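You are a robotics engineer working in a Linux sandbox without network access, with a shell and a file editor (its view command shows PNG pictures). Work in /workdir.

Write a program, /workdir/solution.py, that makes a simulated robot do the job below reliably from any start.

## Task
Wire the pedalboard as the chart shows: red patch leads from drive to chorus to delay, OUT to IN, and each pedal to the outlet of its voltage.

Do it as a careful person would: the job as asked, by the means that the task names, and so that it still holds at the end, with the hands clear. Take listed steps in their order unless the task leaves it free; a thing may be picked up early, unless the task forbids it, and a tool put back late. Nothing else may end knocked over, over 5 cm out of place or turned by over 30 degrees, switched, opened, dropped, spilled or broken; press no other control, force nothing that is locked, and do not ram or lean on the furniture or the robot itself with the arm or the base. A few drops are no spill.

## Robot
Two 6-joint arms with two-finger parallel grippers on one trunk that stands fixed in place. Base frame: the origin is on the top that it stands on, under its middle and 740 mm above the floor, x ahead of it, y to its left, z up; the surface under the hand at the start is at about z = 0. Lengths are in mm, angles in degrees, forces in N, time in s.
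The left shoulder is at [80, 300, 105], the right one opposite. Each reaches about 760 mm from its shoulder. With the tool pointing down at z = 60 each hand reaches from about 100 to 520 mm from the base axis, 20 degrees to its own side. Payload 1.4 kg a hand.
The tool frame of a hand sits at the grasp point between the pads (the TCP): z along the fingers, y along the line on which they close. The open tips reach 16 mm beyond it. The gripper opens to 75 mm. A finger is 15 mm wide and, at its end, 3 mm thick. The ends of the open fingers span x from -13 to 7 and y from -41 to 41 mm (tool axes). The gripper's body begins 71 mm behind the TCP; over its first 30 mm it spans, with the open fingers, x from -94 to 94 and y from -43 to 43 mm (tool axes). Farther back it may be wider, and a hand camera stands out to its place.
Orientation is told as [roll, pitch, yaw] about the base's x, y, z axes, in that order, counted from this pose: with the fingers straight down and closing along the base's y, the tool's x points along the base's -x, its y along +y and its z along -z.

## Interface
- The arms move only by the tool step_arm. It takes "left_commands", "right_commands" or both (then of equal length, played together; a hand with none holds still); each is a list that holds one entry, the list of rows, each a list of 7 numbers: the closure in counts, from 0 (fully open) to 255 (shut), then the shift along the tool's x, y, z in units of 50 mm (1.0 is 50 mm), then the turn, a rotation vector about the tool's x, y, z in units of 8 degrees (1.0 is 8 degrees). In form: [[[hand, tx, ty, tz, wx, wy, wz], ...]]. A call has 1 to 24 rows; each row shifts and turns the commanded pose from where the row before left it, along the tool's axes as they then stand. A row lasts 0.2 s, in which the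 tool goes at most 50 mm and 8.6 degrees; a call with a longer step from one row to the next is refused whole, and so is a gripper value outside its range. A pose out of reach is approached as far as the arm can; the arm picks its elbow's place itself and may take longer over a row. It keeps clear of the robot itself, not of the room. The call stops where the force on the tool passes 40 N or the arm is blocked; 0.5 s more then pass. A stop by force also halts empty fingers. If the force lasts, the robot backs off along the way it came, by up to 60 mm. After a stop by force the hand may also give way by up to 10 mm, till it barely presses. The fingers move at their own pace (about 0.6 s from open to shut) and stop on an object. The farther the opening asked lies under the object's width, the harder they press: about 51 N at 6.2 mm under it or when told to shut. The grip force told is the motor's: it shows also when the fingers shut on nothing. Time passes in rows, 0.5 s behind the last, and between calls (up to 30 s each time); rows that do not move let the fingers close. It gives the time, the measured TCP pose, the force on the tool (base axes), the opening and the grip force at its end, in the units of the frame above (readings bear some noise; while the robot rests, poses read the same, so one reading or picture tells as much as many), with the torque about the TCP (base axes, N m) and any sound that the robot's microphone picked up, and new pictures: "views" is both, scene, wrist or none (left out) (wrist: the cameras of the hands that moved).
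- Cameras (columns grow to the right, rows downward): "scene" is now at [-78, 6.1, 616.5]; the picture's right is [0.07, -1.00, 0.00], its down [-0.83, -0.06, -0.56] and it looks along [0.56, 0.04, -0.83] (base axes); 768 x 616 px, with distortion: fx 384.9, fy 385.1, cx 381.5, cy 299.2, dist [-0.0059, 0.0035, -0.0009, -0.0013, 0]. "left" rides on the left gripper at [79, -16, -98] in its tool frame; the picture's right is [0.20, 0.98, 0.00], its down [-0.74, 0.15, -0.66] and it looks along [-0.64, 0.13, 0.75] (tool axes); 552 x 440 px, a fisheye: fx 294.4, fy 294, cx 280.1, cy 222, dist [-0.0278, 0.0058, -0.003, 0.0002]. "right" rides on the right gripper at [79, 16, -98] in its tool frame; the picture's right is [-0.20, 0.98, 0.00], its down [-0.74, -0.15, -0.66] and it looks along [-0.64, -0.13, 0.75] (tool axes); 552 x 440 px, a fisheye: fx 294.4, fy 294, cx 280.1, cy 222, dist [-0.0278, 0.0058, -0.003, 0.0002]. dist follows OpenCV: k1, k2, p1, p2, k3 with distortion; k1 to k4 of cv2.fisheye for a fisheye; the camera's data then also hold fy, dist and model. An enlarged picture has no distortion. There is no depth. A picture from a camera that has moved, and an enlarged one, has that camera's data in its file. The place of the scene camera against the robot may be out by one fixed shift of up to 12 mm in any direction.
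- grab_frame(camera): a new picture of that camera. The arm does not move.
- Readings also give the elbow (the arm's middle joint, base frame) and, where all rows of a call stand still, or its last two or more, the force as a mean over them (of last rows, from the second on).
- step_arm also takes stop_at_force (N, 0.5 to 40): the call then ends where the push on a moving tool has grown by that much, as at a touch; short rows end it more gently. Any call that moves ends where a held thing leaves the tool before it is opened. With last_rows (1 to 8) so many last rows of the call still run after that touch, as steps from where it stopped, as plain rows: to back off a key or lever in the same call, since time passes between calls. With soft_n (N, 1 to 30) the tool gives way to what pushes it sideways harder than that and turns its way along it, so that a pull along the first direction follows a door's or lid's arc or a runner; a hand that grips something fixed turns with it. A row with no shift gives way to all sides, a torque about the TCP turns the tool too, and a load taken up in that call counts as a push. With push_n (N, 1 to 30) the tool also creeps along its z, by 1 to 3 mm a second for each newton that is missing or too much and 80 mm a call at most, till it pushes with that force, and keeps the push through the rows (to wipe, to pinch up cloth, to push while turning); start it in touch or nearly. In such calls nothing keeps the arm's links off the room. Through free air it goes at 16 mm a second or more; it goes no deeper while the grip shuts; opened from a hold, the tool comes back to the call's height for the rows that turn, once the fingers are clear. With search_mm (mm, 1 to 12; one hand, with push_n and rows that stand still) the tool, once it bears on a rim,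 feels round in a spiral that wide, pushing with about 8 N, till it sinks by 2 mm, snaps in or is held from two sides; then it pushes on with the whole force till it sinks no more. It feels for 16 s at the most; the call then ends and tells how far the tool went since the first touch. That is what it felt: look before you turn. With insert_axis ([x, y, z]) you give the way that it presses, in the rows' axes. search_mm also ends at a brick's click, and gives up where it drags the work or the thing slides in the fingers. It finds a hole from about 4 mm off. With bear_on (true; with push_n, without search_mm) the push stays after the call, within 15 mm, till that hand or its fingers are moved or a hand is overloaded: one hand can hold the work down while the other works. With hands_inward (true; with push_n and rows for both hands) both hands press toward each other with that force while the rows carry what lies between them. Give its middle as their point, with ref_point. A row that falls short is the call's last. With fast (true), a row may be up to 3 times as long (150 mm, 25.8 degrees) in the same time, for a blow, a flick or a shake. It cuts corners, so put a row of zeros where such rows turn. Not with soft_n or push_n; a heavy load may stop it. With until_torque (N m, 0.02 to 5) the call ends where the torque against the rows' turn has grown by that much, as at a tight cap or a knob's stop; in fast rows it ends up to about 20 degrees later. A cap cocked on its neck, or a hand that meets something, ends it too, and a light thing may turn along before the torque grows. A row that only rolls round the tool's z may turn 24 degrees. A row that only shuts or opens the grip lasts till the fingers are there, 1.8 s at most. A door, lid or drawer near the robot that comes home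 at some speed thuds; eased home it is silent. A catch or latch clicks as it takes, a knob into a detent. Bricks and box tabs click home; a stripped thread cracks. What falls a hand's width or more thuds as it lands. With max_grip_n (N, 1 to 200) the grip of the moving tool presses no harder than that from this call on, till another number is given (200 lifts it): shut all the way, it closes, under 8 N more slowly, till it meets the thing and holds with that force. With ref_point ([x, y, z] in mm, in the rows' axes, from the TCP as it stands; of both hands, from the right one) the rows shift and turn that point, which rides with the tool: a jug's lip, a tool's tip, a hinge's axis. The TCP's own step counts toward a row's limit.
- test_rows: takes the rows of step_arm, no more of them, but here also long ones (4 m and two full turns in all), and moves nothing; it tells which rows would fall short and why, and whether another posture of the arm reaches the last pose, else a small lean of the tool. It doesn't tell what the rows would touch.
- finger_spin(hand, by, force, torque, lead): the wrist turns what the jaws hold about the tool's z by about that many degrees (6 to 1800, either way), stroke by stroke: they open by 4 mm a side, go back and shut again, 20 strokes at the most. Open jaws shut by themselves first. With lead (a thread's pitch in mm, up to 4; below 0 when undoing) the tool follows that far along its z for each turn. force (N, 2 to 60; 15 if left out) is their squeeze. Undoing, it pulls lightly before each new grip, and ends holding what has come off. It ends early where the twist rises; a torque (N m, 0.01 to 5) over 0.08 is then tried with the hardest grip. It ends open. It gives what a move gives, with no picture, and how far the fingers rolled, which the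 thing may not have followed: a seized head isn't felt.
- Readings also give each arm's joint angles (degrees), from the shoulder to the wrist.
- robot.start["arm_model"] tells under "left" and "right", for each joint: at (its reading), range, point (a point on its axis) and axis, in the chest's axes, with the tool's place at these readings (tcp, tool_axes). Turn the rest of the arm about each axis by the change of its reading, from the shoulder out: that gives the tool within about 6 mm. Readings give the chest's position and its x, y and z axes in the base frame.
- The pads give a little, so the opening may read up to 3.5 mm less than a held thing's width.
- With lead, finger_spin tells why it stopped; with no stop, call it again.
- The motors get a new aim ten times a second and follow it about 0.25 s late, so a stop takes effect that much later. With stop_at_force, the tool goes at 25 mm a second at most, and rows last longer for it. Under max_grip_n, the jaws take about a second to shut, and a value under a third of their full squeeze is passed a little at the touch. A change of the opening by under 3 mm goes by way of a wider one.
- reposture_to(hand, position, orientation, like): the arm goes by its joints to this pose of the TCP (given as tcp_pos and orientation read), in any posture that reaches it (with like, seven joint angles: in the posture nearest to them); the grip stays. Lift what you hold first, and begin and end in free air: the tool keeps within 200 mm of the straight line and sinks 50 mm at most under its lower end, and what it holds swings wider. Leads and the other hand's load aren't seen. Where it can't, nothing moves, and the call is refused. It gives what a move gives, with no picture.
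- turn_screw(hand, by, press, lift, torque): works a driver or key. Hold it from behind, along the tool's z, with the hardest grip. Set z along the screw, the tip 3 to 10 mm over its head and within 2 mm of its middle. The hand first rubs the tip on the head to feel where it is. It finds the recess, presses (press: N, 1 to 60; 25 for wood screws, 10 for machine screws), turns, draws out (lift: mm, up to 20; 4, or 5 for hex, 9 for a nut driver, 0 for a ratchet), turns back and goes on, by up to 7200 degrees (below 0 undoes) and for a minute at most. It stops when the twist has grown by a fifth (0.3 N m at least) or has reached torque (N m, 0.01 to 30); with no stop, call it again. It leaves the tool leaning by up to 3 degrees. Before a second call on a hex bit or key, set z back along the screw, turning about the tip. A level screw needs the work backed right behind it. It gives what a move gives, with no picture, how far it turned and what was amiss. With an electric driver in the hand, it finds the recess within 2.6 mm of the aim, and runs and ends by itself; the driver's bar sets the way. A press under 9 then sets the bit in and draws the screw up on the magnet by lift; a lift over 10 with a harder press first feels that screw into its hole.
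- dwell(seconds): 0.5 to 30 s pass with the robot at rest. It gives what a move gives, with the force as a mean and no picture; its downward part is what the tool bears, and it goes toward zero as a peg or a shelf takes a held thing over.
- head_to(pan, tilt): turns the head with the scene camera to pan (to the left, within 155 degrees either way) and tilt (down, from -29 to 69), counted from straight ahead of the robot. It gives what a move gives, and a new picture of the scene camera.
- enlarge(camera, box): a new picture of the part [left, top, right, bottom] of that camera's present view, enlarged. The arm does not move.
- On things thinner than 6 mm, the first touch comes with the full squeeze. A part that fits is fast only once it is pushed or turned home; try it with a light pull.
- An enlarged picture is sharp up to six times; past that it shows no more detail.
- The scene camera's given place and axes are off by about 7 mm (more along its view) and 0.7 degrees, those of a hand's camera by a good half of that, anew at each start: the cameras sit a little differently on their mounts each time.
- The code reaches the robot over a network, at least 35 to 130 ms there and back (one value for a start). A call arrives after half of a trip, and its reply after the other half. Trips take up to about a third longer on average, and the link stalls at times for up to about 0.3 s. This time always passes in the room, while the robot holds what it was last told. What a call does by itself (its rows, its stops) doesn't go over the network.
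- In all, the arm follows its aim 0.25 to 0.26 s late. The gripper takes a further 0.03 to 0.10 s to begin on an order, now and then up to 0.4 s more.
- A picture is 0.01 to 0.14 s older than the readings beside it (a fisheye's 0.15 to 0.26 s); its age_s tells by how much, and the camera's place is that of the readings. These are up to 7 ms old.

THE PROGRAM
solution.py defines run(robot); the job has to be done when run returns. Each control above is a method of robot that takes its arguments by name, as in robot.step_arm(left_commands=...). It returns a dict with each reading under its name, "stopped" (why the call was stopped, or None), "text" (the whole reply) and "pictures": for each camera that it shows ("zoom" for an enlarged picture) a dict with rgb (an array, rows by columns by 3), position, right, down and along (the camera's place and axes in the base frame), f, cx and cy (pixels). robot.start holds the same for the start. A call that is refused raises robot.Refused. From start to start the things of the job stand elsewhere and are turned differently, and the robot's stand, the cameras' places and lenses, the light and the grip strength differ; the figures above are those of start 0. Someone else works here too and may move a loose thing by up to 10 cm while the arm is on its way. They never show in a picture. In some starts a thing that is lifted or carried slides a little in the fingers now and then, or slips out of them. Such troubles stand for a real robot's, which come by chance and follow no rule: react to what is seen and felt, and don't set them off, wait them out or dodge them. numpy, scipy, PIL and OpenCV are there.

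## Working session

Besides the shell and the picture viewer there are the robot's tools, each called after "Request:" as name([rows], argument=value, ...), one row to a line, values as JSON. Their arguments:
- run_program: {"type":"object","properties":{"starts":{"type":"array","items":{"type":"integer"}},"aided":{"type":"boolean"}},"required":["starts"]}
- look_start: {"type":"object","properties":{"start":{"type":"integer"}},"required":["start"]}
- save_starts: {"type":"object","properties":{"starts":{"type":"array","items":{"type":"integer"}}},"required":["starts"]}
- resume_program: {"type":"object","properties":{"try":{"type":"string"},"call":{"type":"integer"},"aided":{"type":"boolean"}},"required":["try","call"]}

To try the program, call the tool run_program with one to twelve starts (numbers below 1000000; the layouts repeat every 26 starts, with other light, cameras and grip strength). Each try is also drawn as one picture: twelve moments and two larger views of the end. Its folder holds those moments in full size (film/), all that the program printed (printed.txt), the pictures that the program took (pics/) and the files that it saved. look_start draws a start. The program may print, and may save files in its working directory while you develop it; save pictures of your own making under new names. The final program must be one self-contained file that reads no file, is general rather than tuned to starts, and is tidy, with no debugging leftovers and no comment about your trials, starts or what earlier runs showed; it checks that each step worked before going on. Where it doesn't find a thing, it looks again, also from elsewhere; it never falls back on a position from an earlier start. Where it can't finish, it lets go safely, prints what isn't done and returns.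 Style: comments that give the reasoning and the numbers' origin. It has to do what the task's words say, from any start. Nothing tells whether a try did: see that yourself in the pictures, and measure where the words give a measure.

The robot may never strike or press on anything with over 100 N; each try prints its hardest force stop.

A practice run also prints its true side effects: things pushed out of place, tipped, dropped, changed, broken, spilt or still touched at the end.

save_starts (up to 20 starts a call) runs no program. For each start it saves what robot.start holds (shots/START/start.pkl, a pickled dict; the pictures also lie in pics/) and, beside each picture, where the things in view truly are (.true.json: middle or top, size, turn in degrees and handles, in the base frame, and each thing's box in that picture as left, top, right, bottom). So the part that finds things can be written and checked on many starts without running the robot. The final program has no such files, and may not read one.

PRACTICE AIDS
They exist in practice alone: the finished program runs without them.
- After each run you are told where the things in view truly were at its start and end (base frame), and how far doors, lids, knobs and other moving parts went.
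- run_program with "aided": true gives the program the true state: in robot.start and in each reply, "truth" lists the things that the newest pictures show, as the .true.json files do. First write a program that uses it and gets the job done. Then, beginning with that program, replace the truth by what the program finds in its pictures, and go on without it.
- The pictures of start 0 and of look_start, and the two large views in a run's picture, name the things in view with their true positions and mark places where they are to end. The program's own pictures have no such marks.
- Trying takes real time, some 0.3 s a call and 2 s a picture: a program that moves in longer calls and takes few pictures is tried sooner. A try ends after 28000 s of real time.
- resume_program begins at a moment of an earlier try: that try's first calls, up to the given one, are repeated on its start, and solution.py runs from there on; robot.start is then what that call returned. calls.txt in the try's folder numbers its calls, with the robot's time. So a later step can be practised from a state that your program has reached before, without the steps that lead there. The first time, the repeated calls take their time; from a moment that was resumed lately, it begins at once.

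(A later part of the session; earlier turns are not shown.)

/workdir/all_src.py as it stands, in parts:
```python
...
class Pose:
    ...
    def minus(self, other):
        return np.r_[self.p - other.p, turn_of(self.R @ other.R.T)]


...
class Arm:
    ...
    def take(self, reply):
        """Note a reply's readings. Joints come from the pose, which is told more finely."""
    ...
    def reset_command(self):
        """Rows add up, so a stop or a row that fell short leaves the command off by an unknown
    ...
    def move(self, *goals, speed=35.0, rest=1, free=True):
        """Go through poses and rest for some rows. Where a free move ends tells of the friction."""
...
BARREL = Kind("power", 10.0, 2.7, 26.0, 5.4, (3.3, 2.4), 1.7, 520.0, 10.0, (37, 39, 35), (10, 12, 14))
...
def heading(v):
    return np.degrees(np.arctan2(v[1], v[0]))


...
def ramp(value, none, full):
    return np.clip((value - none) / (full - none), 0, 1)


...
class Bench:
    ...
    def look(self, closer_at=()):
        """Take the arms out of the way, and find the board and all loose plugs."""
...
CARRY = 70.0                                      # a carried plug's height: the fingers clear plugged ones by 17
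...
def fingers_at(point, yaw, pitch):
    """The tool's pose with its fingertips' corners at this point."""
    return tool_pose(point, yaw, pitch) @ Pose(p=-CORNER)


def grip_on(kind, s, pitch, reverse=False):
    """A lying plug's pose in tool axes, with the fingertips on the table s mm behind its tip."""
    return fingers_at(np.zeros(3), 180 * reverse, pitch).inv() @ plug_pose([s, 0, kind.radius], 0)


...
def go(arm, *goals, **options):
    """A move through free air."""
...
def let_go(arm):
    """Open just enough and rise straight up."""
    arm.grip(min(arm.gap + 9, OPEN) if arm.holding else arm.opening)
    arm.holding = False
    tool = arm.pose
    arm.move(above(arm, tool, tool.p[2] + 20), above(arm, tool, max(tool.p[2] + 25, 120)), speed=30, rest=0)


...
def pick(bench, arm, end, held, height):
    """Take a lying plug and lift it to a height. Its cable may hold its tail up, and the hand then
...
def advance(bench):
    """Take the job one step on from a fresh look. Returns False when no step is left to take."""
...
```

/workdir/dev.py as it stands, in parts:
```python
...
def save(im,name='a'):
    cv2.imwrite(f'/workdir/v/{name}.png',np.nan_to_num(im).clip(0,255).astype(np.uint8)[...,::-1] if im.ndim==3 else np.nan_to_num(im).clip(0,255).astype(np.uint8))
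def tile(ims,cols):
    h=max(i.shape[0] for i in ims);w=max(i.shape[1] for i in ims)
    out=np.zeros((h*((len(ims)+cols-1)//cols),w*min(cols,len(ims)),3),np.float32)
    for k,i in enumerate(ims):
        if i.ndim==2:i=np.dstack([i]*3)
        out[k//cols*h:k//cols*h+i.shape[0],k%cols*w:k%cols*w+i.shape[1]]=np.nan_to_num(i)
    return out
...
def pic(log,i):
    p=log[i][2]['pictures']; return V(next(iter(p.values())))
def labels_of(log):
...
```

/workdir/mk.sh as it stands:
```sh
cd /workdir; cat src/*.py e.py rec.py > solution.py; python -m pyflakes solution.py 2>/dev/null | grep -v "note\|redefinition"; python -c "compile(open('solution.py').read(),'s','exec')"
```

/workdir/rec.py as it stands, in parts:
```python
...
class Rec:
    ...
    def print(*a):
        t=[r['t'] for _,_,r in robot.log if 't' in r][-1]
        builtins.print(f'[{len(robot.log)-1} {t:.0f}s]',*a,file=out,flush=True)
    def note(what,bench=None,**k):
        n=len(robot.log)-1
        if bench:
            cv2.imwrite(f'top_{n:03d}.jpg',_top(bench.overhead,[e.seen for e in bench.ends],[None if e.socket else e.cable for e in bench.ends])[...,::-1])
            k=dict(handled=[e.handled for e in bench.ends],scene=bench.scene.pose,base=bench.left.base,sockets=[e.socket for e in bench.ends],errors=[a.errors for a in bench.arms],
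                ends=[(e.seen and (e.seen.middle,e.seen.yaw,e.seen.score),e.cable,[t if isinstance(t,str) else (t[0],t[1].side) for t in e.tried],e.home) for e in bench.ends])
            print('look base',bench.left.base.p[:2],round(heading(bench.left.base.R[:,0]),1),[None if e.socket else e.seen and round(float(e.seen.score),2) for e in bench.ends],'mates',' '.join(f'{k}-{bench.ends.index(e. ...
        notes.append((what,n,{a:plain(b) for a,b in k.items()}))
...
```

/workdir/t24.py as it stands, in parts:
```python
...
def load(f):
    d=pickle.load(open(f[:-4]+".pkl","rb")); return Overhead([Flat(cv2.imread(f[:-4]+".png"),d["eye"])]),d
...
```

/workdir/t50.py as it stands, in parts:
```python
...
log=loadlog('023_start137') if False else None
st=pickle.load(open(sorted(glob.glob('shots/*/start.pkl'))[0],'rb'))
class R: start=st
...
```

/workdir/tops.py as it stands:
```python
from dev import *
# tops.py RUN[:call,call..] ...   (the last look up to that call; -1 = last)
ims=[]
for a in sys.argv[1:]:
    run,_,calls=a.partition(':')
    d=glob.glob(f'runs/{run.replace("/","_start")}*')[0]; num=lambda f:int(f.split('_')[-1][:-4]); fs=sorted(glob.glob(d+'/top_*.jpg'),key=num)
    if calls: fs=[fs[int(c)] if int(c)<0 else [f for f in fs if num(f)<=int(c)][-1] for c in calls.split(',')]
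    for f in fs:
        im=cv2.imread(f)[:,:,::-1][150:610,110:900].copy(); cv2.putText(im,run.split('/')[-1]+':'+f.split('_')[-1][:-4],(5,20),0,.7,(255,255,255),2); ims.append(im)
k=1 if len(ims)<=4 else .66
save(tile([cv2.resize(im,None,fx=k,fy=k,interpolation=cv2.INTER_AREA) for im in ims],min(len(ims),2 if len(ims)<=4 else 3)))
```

View /workdir/v/a.png

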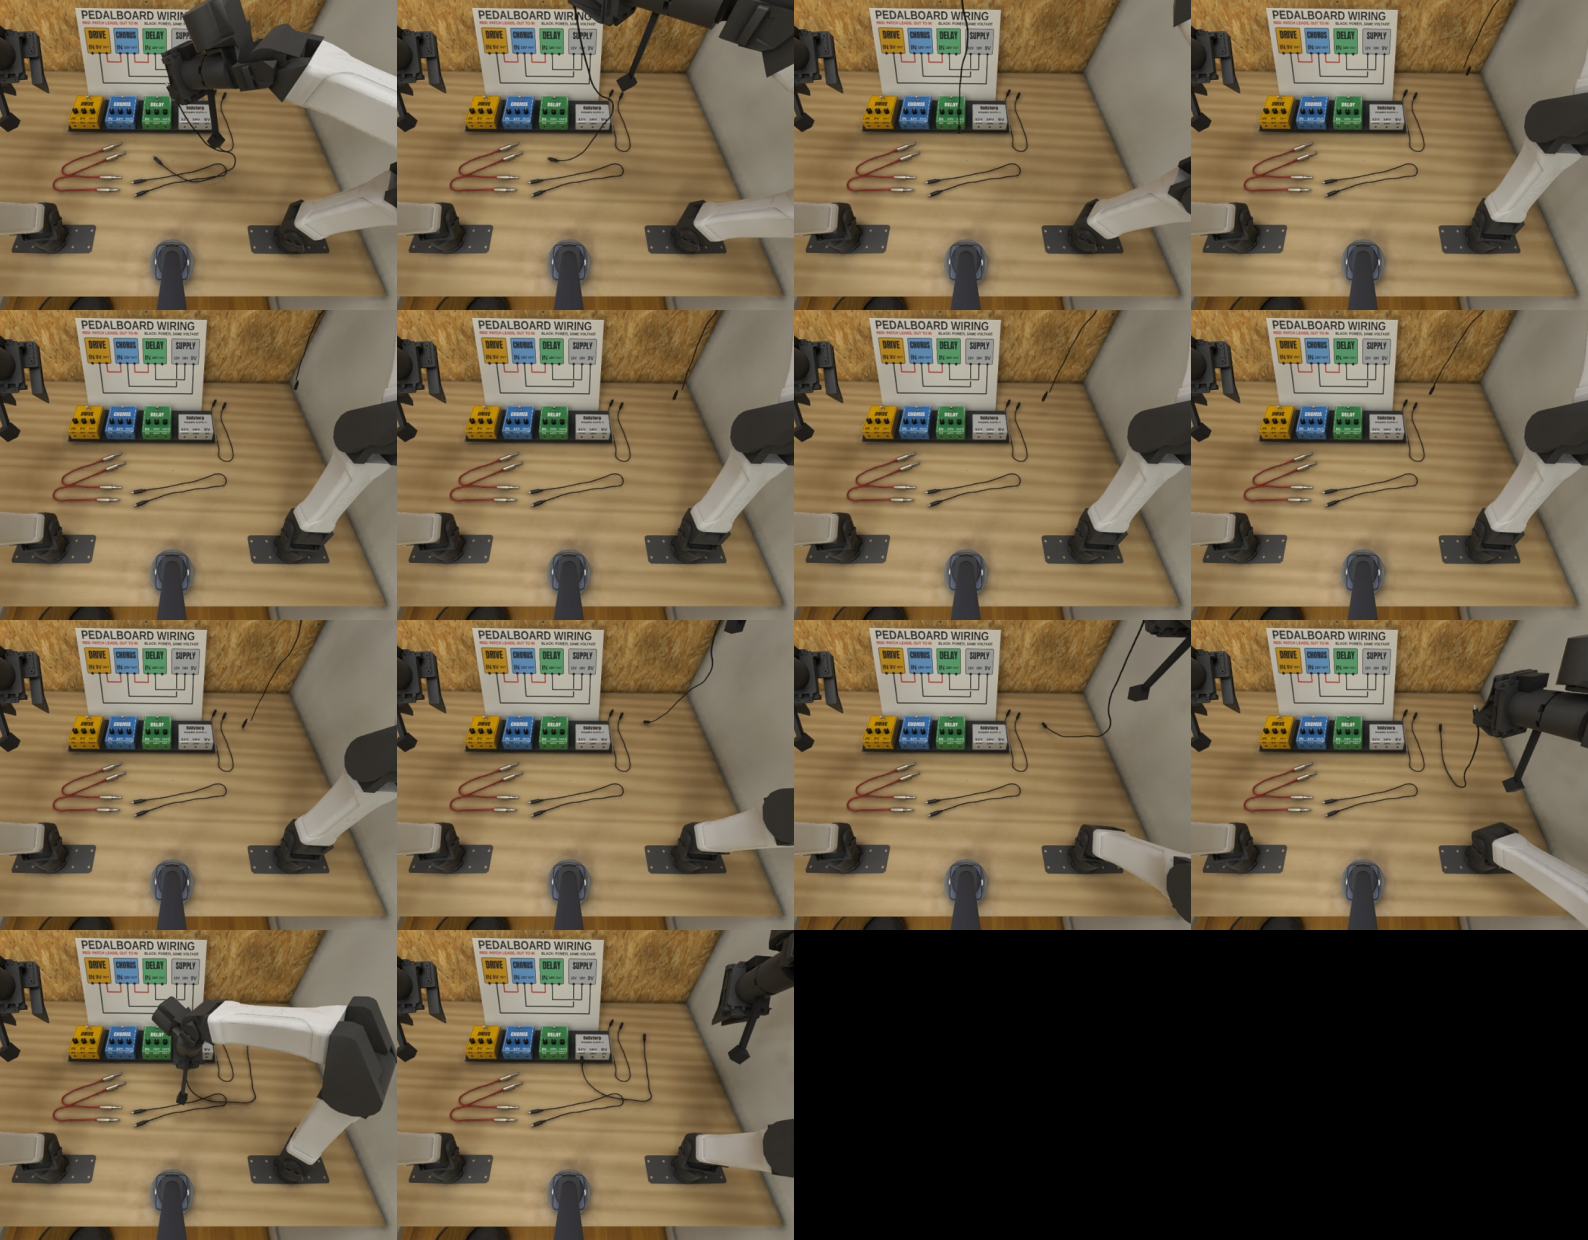

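```bash
cd /workdir && ls shots | tr '\n' ' '; python - <<'EOF'
from dev import *
ims=[]
for L in range(26):
    ds=[d for d in glob.glob('shots/*') if int(d.split('/')[1])%26==L]
    d=sorted(ds)[0]
    st=pickle.load(open(d+'/start.pkl','rb'))
    im=np.asarray(st['pictures']['scene']['rgb'])[170:480,150:690].copy()
    im=cv2.resize(im,None,fx=.97,fy=.97); cv2.putText(im,str(L),(5,25),0,.9,(255,255,255),2); ims.append(im)
save(tile(ims[:15],3),'a'); save(tile(ims[15:],3),'b')
EOF
```

```text
0 1 10 11 12 13 14 15 16 17 18 19 2 20 21 22 23 24 25 26 27 28 3 4 5 6 7 8 9 
```

View /workdir/v/a.png

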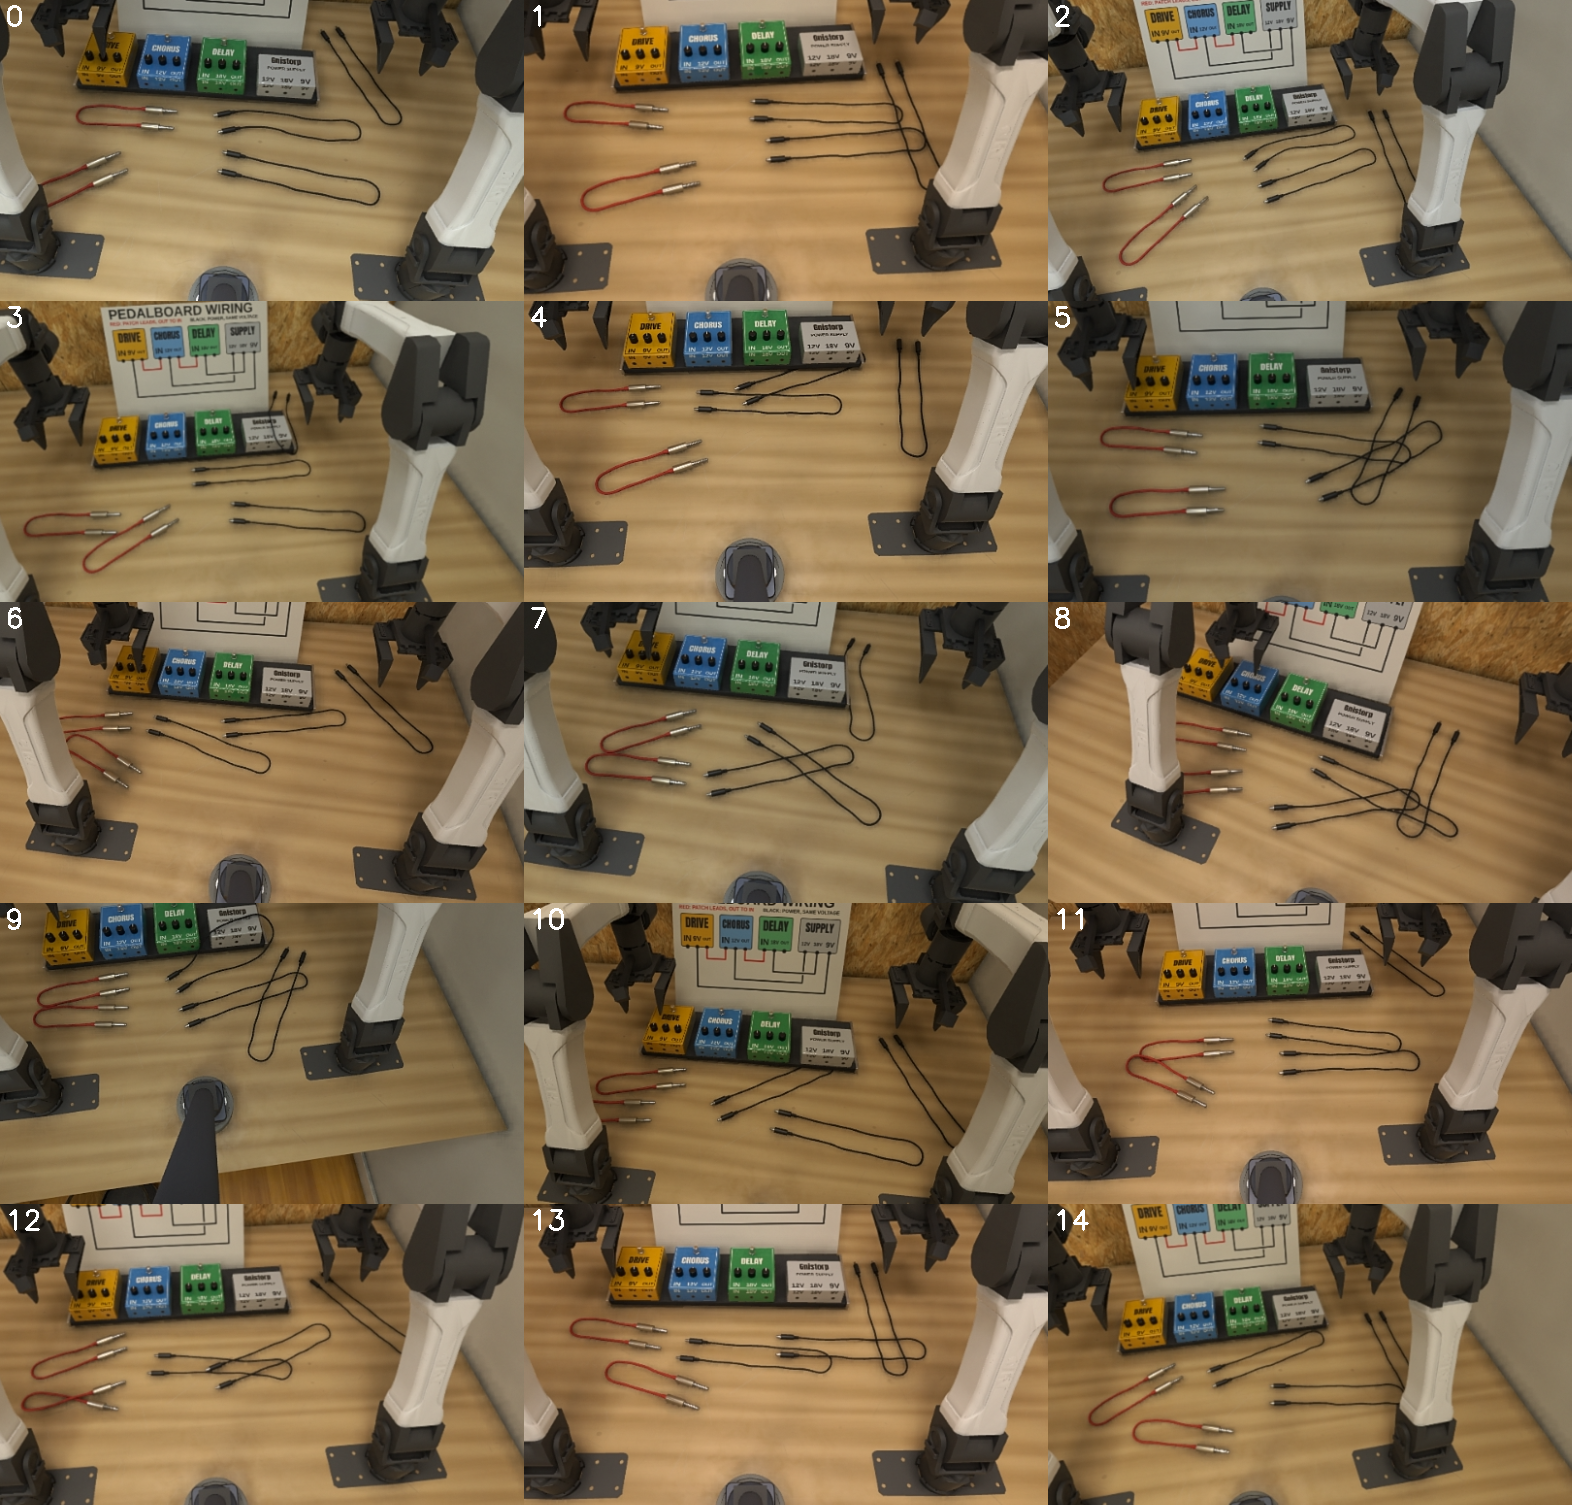

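View /workdir/v/b.png

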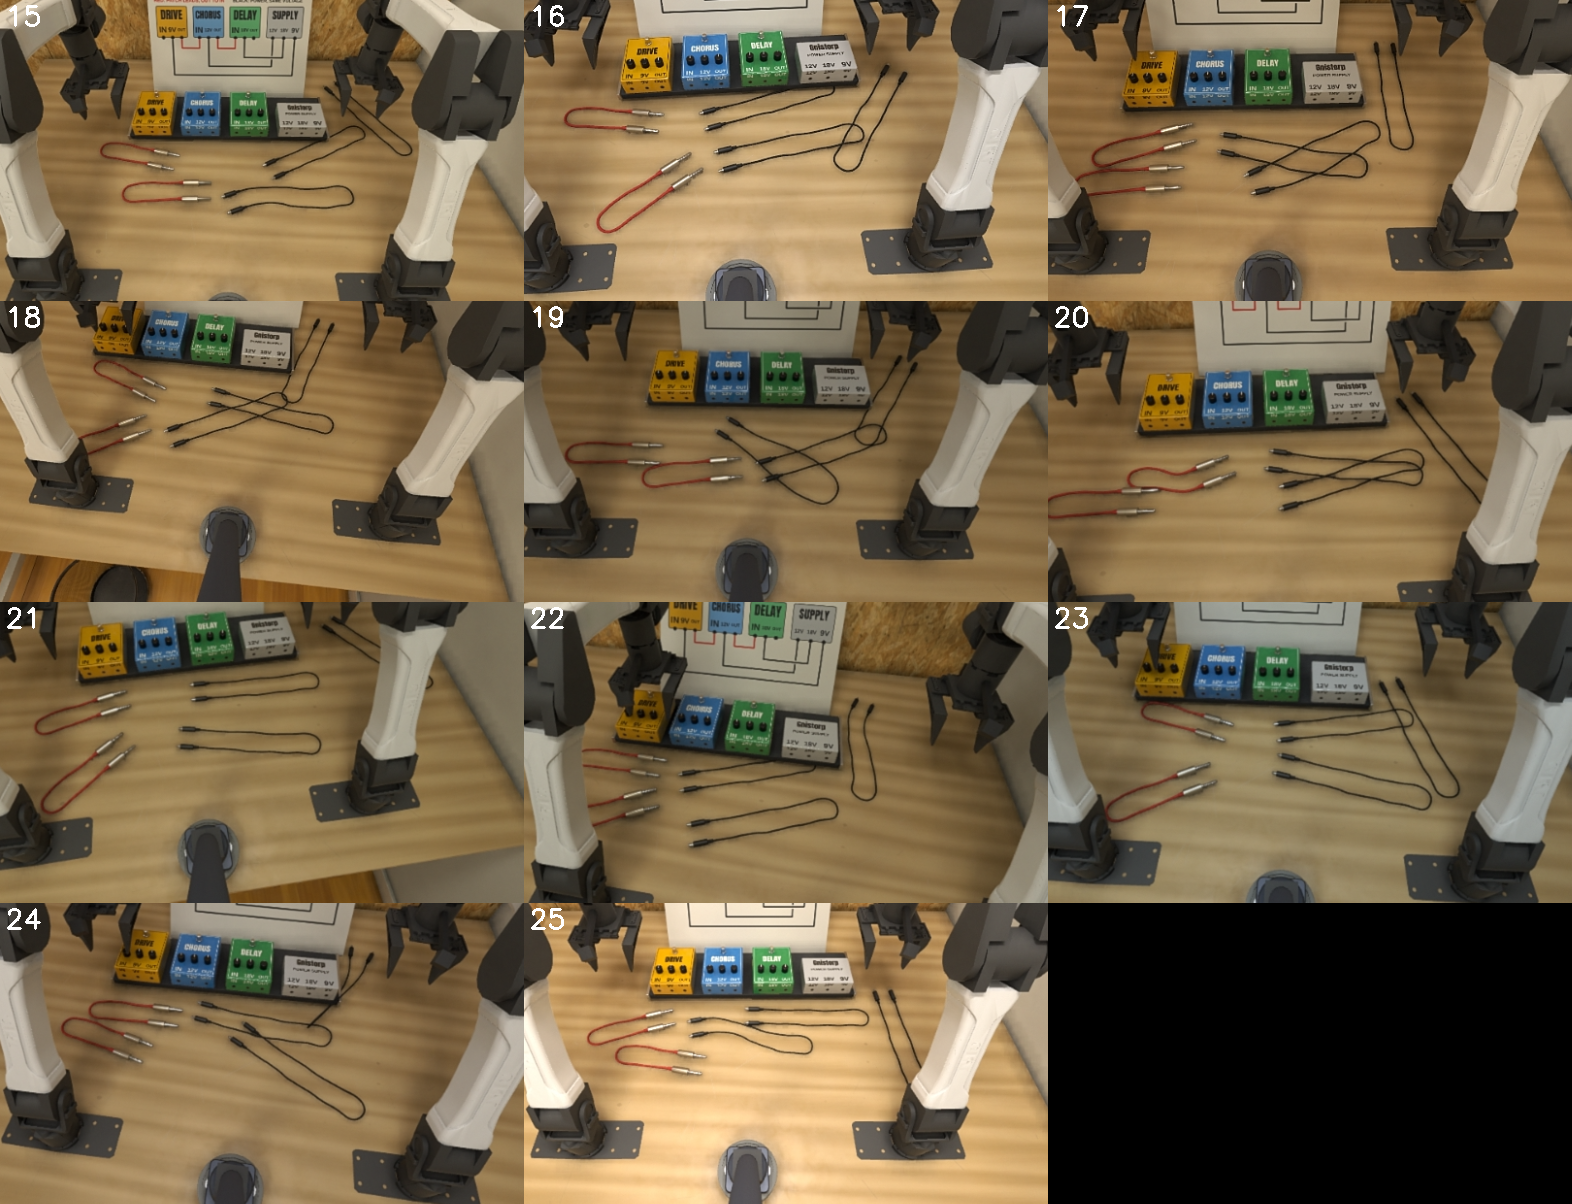

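```bash
cd /workdir && for d in runs/0[12]*; do s=${d##*start}; L=$((s%26)); case $L in 4|10|16|22) echo $d L$L;; esac; done; python tops.py 023/134:41,62,126,142,174,191,232,-1 023/140:42,117,184,-1
```

```text
runs/012_start30 L4
runs/012_start36 L10
runs/015_start56 L4
runs/017_start82 L4
runs/018_start82 L4
runs/019_start108 L4
runs/020_start114 L10
runs/020_start120 L16
runs/021_start126 L22
runs/023_start134 L4
runs/023_start140 L10
```

View /workdir/v/a.png

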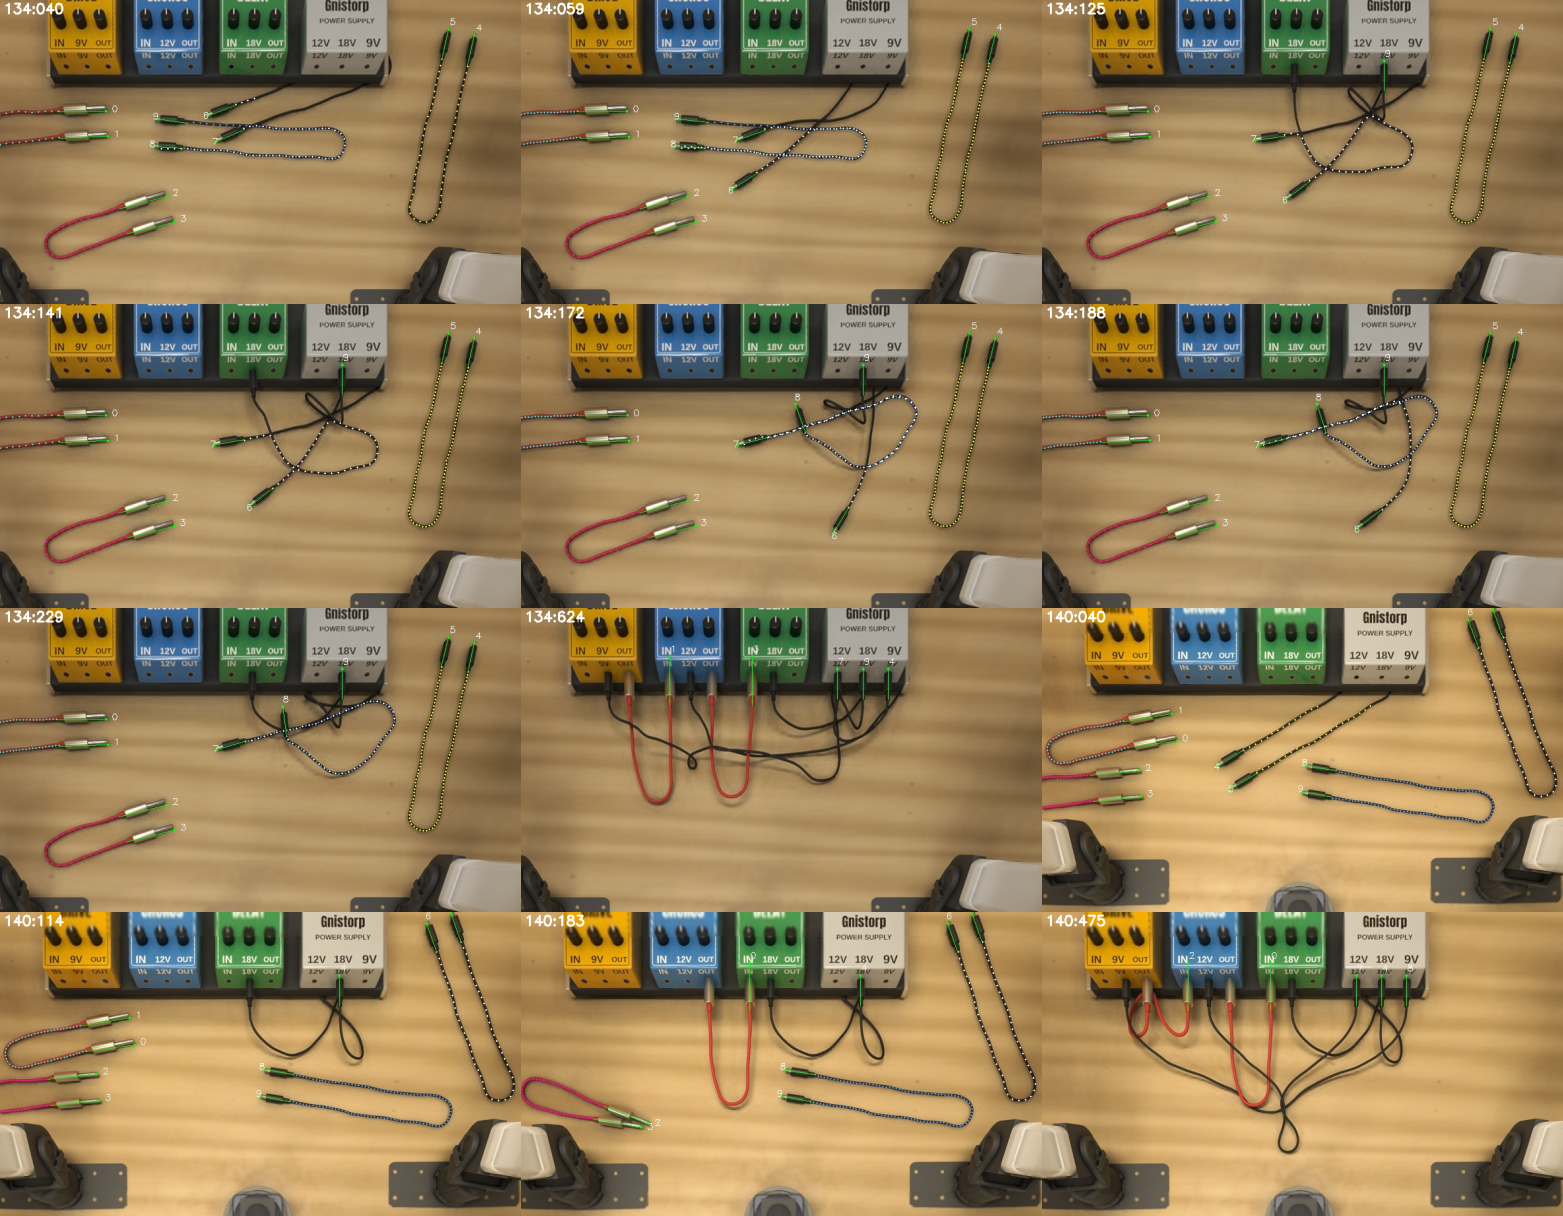

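```bash
cd /workdir && cp -r src src_old6 && grep -h "look base\|STEP\|towed\|SETBACK" runs/023_start134/out.txt | cut -c1-150 | sed -n '3,20p'; grep -h "look base" runs/023_start140/out.txt | head -3 | cut -c1-100;  cat > e0.py <<'EOF'
STEPS=1
def aloft(arm, point, z):
    foot = arm.base(arm.chain.points[0])
    return fingers_at([*point, z], heading(point - foot[:2]) * ramp(z, 70, 300), np.interp(z, (100, 640), (30, 120)))
def run(robot):
    bench = Bench(robot)
    advance(bench); advance(bench); bench.look(); robot.old=[]
    r=robot.dwell(seconds=0.5)
    for arm in bench.arms: arm.take(r); arm.reset_command()
    note("look", bench=bench)
    arm, end = bench.right, bench.ends[END]
    held = grip_on(BARREL, 37, 20); arm.opening = 22
    held2 = pick(bench, arm, end, held, CARRY)
    shot = lambda: robot.grab_frame(camera="scene")
    P = np.array(PP)
    for z in range(100, 620, 25):
        t=aloft(arm, P, z); st=arm.move(t, speed=25, rest=1, free=False); miss=t.minus(arm.pose)
        print('up', z, miss, arm.force, arm.gap, st, arm.heard)
        if z%100==0: shot()
        if np.linalg.norm(miss[3:])>13 or st: break
    shot()
    go(arm, *[aloft(arm, P, h) for h in np.linspace(z-40,70,6)], speed=25)
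    let_go(arm)
    bench.look(); note("look", bench=bench)
EOF
(echo "RESUME=('023_start140',40); END=5; PP=(-90.,-130)"; cat e0.py) > e.py; sh mk.sh
```

```text
[40 49s] look base [-417.9   -4.4] 0.1 [0.99, 0.91, 0.96, 0.91, 1.0, 1.0, 1.0, 0.96, 0.94, 0.92] mates 0-1:14 2-3:14 4-5:14 6-7:14 8-9:14
[41 49s] STEP carry 6 [-37.2  -5.3] 110 left cost 7.1 ([-145.0, -5.0], 100) ('pitch', -30, 'rev')
[59 76s] look base [-417.9   -4.4] 0.1 [0.97, 0.9, 0.96, 0.91, 1.0, 1.0, 1.0, 0.95, 0.94, 0.92] mates 0-1:14 2-3:14 4-5:14 6-7:12 8-9:12
[62 76s] STEP plug 9 [-52.5  69.5] 83 right cost 8.9 ('supply', 1) ('pitch', 20, '')
[92 116s] look base [-417.9   -4.4] 0.1 [0.99, 0.93, 0.96, 0.93, 1.0, 1.0, 1.0, 1.0, 0.97, None] mates 0-1:14 2-3:14 4-5:14 6-7:3 8-9:3
[95 116s] STEP plug 8 [-92.7  74. ] 89 right cost 1.0 ('delay', 1) ('pitch', 20, '')
[125 155s] look base [-417.9   -4.4] 0.1 [0.99, 0.93, 0.96, 0.93, 1.0, 1.0, 1.0, 1.0, None, None] mates 0-1:14 2-3:14 4-5:14 6-7:14 8-9:3
[126 155s] STEP tow 7 [-79.1 -15.4] 98 right cost 5.3 ([-102.0, -92.0], 100) ([-98.0, -73.0], [-118.0, -150.0])
[134 171s] SETBACK the right arm was held back
[141 175s] look base [-417.9   -4.4] 0.1 [0.98, 0.92, 0.96, 0.91, 1.0, 1.0, 1.0, 1.0, None, None] mates 0-1:14 2-3:14 4-5:14 6-7:14 8-9:3
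[142 175s] STEP tow 7 [-79. -17.] 101 right cost 6.8 ([-101.0, -94.0], 101) ([-103.0, -99.0], [-124.0, -177.0])
[150 191s] SETBACK the right arm was held back
[157 196s] look base [-417.9   -4.4] 0.1 [0.99, 0.93, 0.95, 0.93, 1.0, 1.0, 1.0, 1.0, None, None] mates 0-1:14 2-3:14 4-5:14 6-7:14 8-9:3
[158 196s] STEP tow 7 [-78.5 -18.6] 102 right cost 9.2 ([-95.0, -97.0], 100) ([-99.0, -123.0], [-120.0, -200.0])
[165 212s]    towed 1.5 [-1.3  2.3  2.7  0.9  0.6 -0. ] [-0.3 -0.2  2.6]
[172 217s] SETBACK came out ('delay', 1)
[172 217s] look base [-417.9   -4.4] 0.1 [1.0, 0.9, 0.95, 0.93, 1.0, 1.0, 1.0, 1.0, 1.0, None] mates 0-1:14 2-3:14 4-5:6 6-9:1 7-8:1
[174 217s] STEP tow 6 [-197.6 -154.2] 150 right cost 4.6 ([-188.0, -164.0], 121) ([-151.0, -180.0], [-159.0, -209.0])
[6 5s] look base [-333.3  -67.8] 0.1 [0.98, 0.98, 0.94, 0.85, 0.98, 0.97, 1.0, 1.0, 0.96, 0.95] mate
[23 28s] look base [-333.3  -67.8] 0.1 [0.97, 0.99, 0.96, 0.85, 0.98, 0.98, 1.0, 1.0, 0.95, 0.94] ma
[40 49s] look base [-333.3  -67.9] 0.1 [0.98, 0.99, 0.95, 0.84, 0.98, 0.98, 1.0, 1.0, 0.96, 0.94] ma
```

Request:
resume_program(try="023_start140", call=40)

```text
start 140: the program ran to its end; ended at 111 s after 48 calls; force stops 0; side effects: none; picture: runs/025_start140/film.png
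truly, at the start (base frame, mm): red patch lead middle [197.0, 378.0, 3.0]; patch plug middle [225.0, 277.0, 7.0], turned -41.0 degrees; patch plug middle [186.0, 274.0, 7.0], turned -49.0 degrees; red patch lead middle [271.0, 326.0, 3.0]; patch plug middle [311.0, 229.0, 7.0], turned -35.0 degrees; patch plug middle [271.0, 222.0, 7.0], turned -43.0 degrees; black power lead middle [186.0, -177.0, 2.0]; black power plug middle [190.0, -26.0, 6.0], turned -2.0 degrees; black power plug middle [230.0, -33.0, 6.0], turned 1.0 degrees; black power lead middle [306.0, -34.0, 2.0]; black power plug middle [212.0, 84.0, 6.0], turned 38.0 degrees; black power plug middle [247.0, 105.0, 6.0], turned 41.0 degrees; black power lead middle [301.0, -335.0, 2.0]; black power plug middle [435.0, -265.0, 6.0], turned -63.0 degrees; black power plug middle [448.0, -303.0, 6.0], turned -60.0 degrees; pedalboard middle [413.0, 60.0, 40.0], turned -90.0 degrees
truly, at the end (base frame, mm): red patch lead middle [197.0, 378.0, 3.0]; patch plug middle [225.0, 277.0, 7.0], turned -41.0 degrees; patch plug middle [186.0, 274.0, 7.0], turned -49.0 degrees; red patch lead middle [271.0, 326.0, 3.0]; patch plug middle [311.0, 229.0, 7.0], turned -35.0 degrees; patch plug middle [271.0, 222.0, 7.0], turned -43.0 degrees; black power lead middle [186.0, -177.0, 2.0]; black power plug middle [191.0, -26.0, 6.0], turned 13.0 degrees; black power plug middle [230.0, -32.0, 6.0], turned 158.0 degrees; black power lead middle [306.0, -34.0, 2.0]; black power plug middle [212.0, 85.0, 6.0], turned 53.0 degrees; black power plug middle [247.0, 105.0, 6.0], turned 41.0 degrees; black power lead middle [190.0, -197.0, 6.0]; black power plug middle [239.0, -91.0, 6.0], turned 132.0 degrees; black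 power plug middle [258.0, -48.0, 7.0], turned -168.0 degrees; pedalboard middle [413.0, 60.0, 40.0], turned -90.0 degrees
```

```bash
cd /workdir && cut -c1-170 runs/025_start140/out.txt | tail -32; python tops.py 025/140:-2,-1
```

```text
[35 46s]    sight right 23 [ 0.6 -0.1  0.2  0.1  0.   0. ]
[35 46s]    errors [  0.5   0.2  -0.1  -2.6   0.9  -0.5 -22.    6.9  -0.7]
[43 64s] look base [-333.3  -67.9] 0.1 [0.98, 0.99, 0.95, 0.84, 1.0, 1.0, 0.96, 0.94, 0.98, 0.98] mates 0-1:14 2-3:14 4-5:14 6-7:14 8-9:14
[45 67s]    fit 0.55 [-1.  -0.2 -2.9] [0.  2.4 0.7]
[46 68s]    down 19.0 [ 1.2 -0.7  1.8 -0.  -0.2 -0.5] [0.3 0.6 1.8]
[47 69s]    down 16.0 [-0.8  0.7 -0.9 -0.  -0.2  0.2] [-0.3 -0.5  2.2]
[48 70s]    down 6.5 [-0.6 -0.9  2.2 -0.1 -0.1 -0.2] [-0.3 -0.2  3. ]
[49 72s]    round 12.4 0.0
[50 73s]    down -1 [-1.6  0.6  1.2 -0.   0.4  0.4] [0.8 0.1 4.8]
[52 76s]    gap 9.2
[53 79s] up 100 [-0.2 -2.7  0.1 -0.1  0.  -0.4] [-1.4 -4.2 -3.2] 9.2 None 
[55 80s] up 125 [ 0.2 -2.8 -4.9 -1.1  0.4  0.3] [ 0.8 -1.9 -3. ] 9.2 None 
[56 81s] up 150 [ 1.9  1.1 -4.3 -0.8  0.2  0.3] [ 0.6 -1.6 -3.5] 9.2 None 
[57 82s] up 175 [ 1.8  1.4 -3.6 -0.7  0.2  0.3] [-0.1 -1.1 -2.8] 9.2 None 
[58 83s] up 200 [ 0.7  1.4 -5.8 -0.6  0.5  0.9] [-0.5 -0.6 -4.1] 9.2 None 
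[60 84s] up 225 [ 3.4  2.2 -5.4 -0.5  0.4  0.4] [-1.7 -0.4 -2.7] 9.2 None 
[61 85s] up 250 [ 2.8  3.  -5.5 -0.6  0.4  0.3] [-2.5  0.5 -3.7] 9.2 None 
[62 87s] up 275 [ 4.5  2.6 -3.8 -0.3  0.4  0.1] [-2.2 -0.5 -3.9] 9.2 None 
[63 88s] up 300 [ 3.9  1.6 -4.6  0.   0.2  0.3] [-1.5  1.2 -3.4] 9.2 None 
[65 89s] up 325 [ 4.7  2.9 -4.  -0.4  0.3 -0.1] [-2.   1.3 -4. ] 9.2 None 
[66 90s] up 350 [ 3.9  1.8 -2.7 -0.3 -0.  -0. ] [-2.   0.7 -2.6] 9.2 None 
[67 91s] up 375 [ 5.2  3.9 -5.2 -0.3  0.3 -0.1] [-1.2  1.8 -2.6] 9.2 None 
[68 92s] up 400 [ 6.6  5.2 -9.1 -0.6  0.4  0.1] [-2.   0.4 -2.8] 9.2 None 
[70 93s] up 425 [-0.4 -2.5  3.6  0.8 -1.2 -0.3] [-1.9  1.1 -5.2] 9.2 None 
[71 94s] up 450 [-0.7 -1.7  1.9  0.8 -0.9 -0.2] [-2.3  0.4 -5.1] 9.2 None 
[72 95s] up 475 [-0.4 -2.2  2.3  0.6 -1.  -0.2] [-1.2  0.6 -4.4] 9.2 None 
[73 96s] up 500 [-1.2 -2.2  3.8  0.8 -0.8 -0.2] [-2.4  1.2 -5. ] 9.2 None 
[75 97s] up 525 [-0.2 -1.4  2.7  0.8 -0.8 -0.3] [-0.5 -1.6 -4.6] 9.2 None 
[76 98s] up 550 [-2.4 -0.2  3.5  0.7 -1.1  0.6] [ 0.3 -2.7 -5.4] 9.2 None 
[77 99s] up 575 [-3.6 -0.6  3.7  0.6 -1.   0.5] [-0.3 -1.6 -5.1] 9.2 None 
[78 100s] up 600 [-2.7 -1.9  3.2  0.8 -1.3  0.2] [-1.3 -0.8 -6. ] 9.2 None 
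[88 110s] look base [-333.3  -67.8] 0.1 [1.0, 0.99, 0.95, 0.84, 1.0, 0.91, 0.91, 0.95, 0.98, 0.98] mates 0-1:14 2-3:14 4-5:7 6-7:7 8-9:14
```

View /workdir/v/a.png

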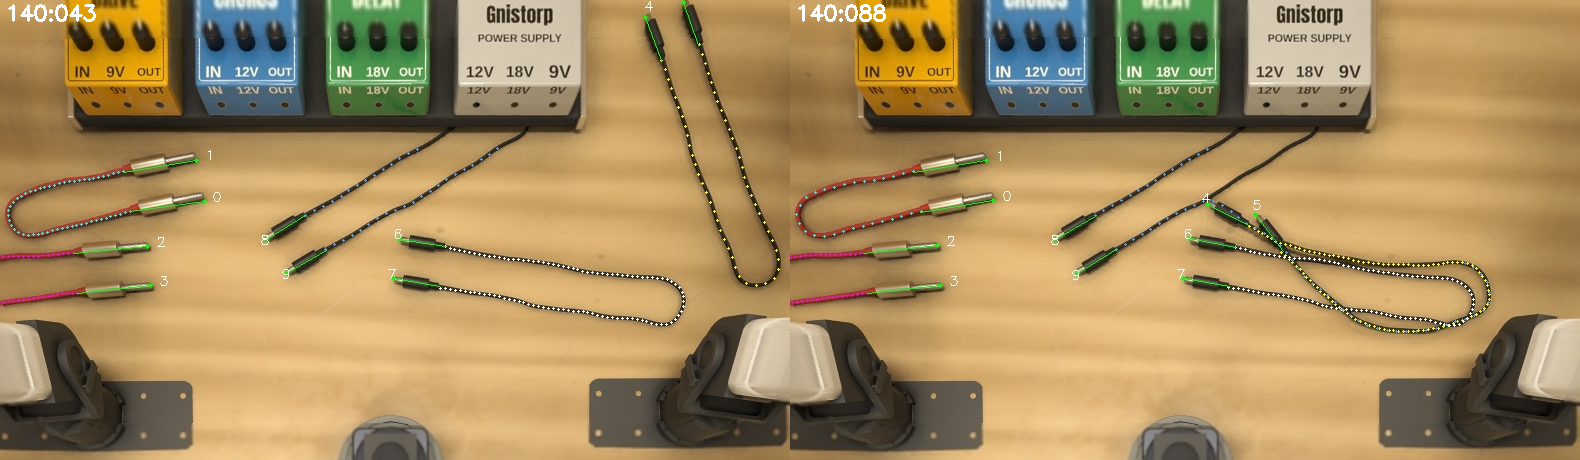

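```bash
cd /workdir && sed -i 's/bench.ends\[END\]/min(bench.ends[4:],key=lambda e:np.linalg.norm(e.seen.middle-END))/' e0.py; (echo "RESUME=('023_start140',40); END=(-120,20); PP=(-90.,-130)"; cat e0.py) > e.py; sh mk.sh
```

```text
(no output)
```

Request:
resume_program(try="023_start140", call=40)

```text
start 140: the program ran to its end; ended at 116 s after 49 calls; force stops 0; side effects: pb power lead is still touched; picture: runs/026_start140/film.png
truly, at the start (base frame, mm): red patch lead middle [197.0, 378.0, 3.0]; patch plug middle [225.0, 277.0, 7.0], turned -41.0 degrees; patch plug middle [186.0, 274.0, 7.0], turned -49.0 degrees; red patch lead middle [271.0, 326.0, 3.0]; patch plug middle [311.0, 229.0, 7.0], turned -35.0 degrees; patch plug middle [271.0, 222.0, 7.0], turned -43.0 degrees; black power lead middle [186.0, -177.0, 2.0]; black power plug middle [190.0, -26.0, 6.0], turned -2.0 degrees; black power plug middle [230.0, -33.0, 6.0], turned 1.0 degrees; black power lead middle [306.0, -34.0, 2.0]; black power plug middle [212.0, 84.0, 6.0], turned 38.0 degrees; black power plug middle [247.0, 105.0, 6.0], turned 41.0 degrees; black power lead middle [301.0, -335.0, 2.0]; black power plug middle [435.0, -265.0, 6.0], turned -63.0 degrees; black power plug middle [448.0, -303.0, 6.0], turned -60.0 degrees; pedalboard middle [413.0, 60.0, 40.0], turned -90.0 degrees
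truly, at the end (base frame, mm): red patch lead middle [197.0, 378.0, 3.0]; patch plug middle [225.0, 277.0, 7.0], turned -41.0 degrees; patch plug middle [186.0, 274.0, 7.0], turned -49.0 degrees; red patch lead middle [271.0, 326.0, 3.0]; patch plug middle [311.0, 229.0, 7.0], turned -35.0 degrees; patch plug middle [271.0, 222.0, 7.0], turned -43.0 degrees; black power lead middle [186.0, -177.0, 2.0]; black power plug middle [190.0, -26.0, 6.0], turned -1.0 degrees; black power plug middle [230.0, -33.0, 6.0], turned 9.0 degrees; black power lead middle [151.0, -143.0, 21.0]; black power plug middle [272.0, -60.0, 8.0], turned -109.0 degrees; black power plug middle [241.0, -65.0, 6.0], turned -11.0 degrees; black power lead middle [301.0, -335.0, 2.0]; black power plug middle [435.0, -265.0, 6.0], turned -63.0 degrees; black power plug middle [448.0, -303.0, 6.0], turned -60.0 degrees; pedalboard middle [413.0, 60.0, 40.0], turned -90.0 degrees
```

```bash
cd /workdir && cut -c1-170 runs/026_start140/out.txt | grep "up \|look" | tail -23; (echo "RESUME=('023_start134',40); END=(-68,-15); PP=(-90.,-150)"; cat e0.py) > e.py; sh mk.sh
```

```text
[43 65s] look base [-333.3  -67.9] 0.1 [0.98, 0.99, 0.95, 0.84, 0.98, 0.98, 1.0, 1.0, 0.96, 0.94] mates 0-1:14 2-3:14 4-5:14 6-7:14 8-9:14
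[54 84s] up 100 [ 1.5 -0.8 -0.9 -0.1 -0.2 -0.5] [1.4 3.7 2.8] 9.5 None 
[56 86s] up 125 [ 0.9  1.2 -1.3 -0.5 -0.1  0.2] [-0.4 -1.7 -3.3] 9.5 None 
[57 87s] up 150 [ 0.8 -0.2 -3.9 -0.7  0.4  0.3] [ 0.1 -2.9 -2.7] 9.5 None 
[58 88s] up 175 [ 2.  -0.1 -4.4 -0.6  0.2  0.3] [ 1.1 -0.6 -2.1] 9.5 None 
[59 89s] up 200 [ 2.4  3.  -4.6 -0.7  0.4  0.6] [-1.3 -0.9 -2.8] 9.5 None 
[61 90s] up 225 [ 2.4  2.2 -4.9 -0.6  0.2  0.1] [-2.  -0.6 -2.8] 9.5 None 
[62 91s] up 250 [ 3.2  3.  -3.3 -0.6  0.1  0.1] [-2.4  1.2 -3.1] 9.5 None 
[63 92s] up 275 [ 3.6  1.5 -4.  -0.1  0.4  0.1] [-2.2  0.7 -3.4] 9.5 None 
[64 93s] up 300 [ 3.9  2.3 -2.3 -0.1  0.2  0.2] [-2.1  1.  -2.3] 9.5 None 
[66 94s] up 325 [ 3.5  1.3 -3.4 -0.3  0.  -0.2] [-1.5  1.4 -3.4] 9.5 None 
[67 95s] up 350 [ 4.3  2.1 -4.2 -0.3  0.2 -0.2] [-1.8  2.1 -3.8] 9.5 None 
[68 96s] up 375 [ 4.4  2.6 -4.8 -0.2  0.1 -0.3] [-1.6  1.7 -2.1] 9.5 None 
[69 97s] up 400 [ 5.1  2.8 -3.5 -0.2  0.  -0.1] [-0.9  0.5 -3.3] 9.5 None 
[71 98s] up 425 [-1.5 -2.5  4.2  0.8 -1.2  0.1] [-2.8  0.7 -5.3] 9.5 None 
[72 100s] up 450 [-1.7 -3.4  4.7  0.9 -1.3 -0.2] [-2.1  1.2 -4. ] 9.5 None 
[73 100s] up 475 [-2.6 -2.2  5.4  0.8 -1.   0. ] [-1.1  0.1 -5.5] 9.5 None 
[74 102s] up 500 [-1.  -3.   4.7  0.8 -1.1 -0.5] [-0.4 -1.8 -3.8] 9.5 None 
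[76 103s] up 525 [-0.7 -2.8  3.6  0.8 -1.  -0.5] [-1.3 -1.8 -4.5] 9.5 None 
[77 104s] up 550 [-1.8 -1.7  3.6  0.8 -1.2 -0.1] [-2.5 -0.7 -4.8] 9.5 None 
[78 105s] up 575 [-4.1 -3.7  5.4  1.1 -1.2 -0.1] [-1.9  0.3 -4.6] 9.5 None 
[79 106s] up 600 [-3.5 -4.   4.4  0.9 -1.2 -0.1] [ 0.2 -1.1 -1.9] 9.5 None 
[89 116s] look base [-333.3  -67.9] 0.1 [0.98, 0.98, 0.93, 0.86, None, 0.95, 1.0, 1.0, 0.92, 0.95] mates 0-1:14 2-3:14 4-5:5 6-7:14 8-9:5
```

Request:
resume_program(try="023_start134", call=40)

```text
start 134: the program ran to its end; ended at 109 s after 44 calls; force stops 0; side effects: none; picture: runs/027_start134/film.png
truly, at the start (base frame, mm): red patch lead middle [178.0, 209.0, 3.0]; patch plug middle [228.0, 117.0, 7.0], turned -28.0 degrees; patch plug middle [190.0, 105.0, 7.0], turned -36.0 degrees; red patch lead middle [340.0, 308.0, 3.0]; patch plug middle [365.0, 207.0, 7.0], turned -43.0 degrees; patch plug middle [326.0, 205.0, 7.0], turned -51.0 degrees; black power lead middle [321.0, -72.0, 2.0]; black power plug middle [310.0, 78.0, 6.0], turned 7.0 degrees; black power plug middle [350.0, 76.0, 6.0], turned 27.0 degrees; black power lead middle [399.0, -148.0, 2.0]; black power plug middle [327.0, -16.0, 6.0], turned -74.0 degrees; black power plug middle [364.0, -1.0, 6.0], turned 44.0 degrees; black power lead middle [315.0, -331.0, 2.0]; black power plug middle [465.0, -342.0, 6.0], turned -94.0 degrees; black power plug middle [457.0, -381.0, 6.0], turned -91.0 degrees; pedalboard middle [471.0, 3.0, 40.0], turned -90.0 degrees
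truly, at the end (base frame, mm): red patch lead middle [178.0, 209.0, 3.0]; patch plug middle [228.0, 117.0, 7.0], turned -28.0 degrees; patch plug middle [190.0, 105.0, 7.0], turned -36.0 degrees; red patch lead middle [340.0, 308.0, 3.0]; patch plug middle [365.0, 207.0, 7.0], turned -43.0 degrees; patch plug middle [326.0, 205.0, 7.0], turned -51.0 degrees; black power lead middle [321.0, -72.0, 2.0]; black power plug middle [310.0, 78.0, 6.0], turned 4.0 degrees; black power plug middle [350.0, 76.0, 6.0], turned 36.0 degrees; black power lead middle [338.0, -169.0, 10.0]; black power plug middle [250.0, 34.0, 6.0], turned -31.0 degrees; black power plug middle [386.0, -158.0, 6.0], turned -128.0 degrees; black power lead middle [315.0, -331.0, 2.0]; black power plug middle [465.0, -342.0, 6.0], turned -94.0 degrees; black power plug middle [457.0, -381.0, 6.0], turned -91.0 degrees; pedalboard middle [471.0, 3.0, 40.0], turned -90.0 degrees
```

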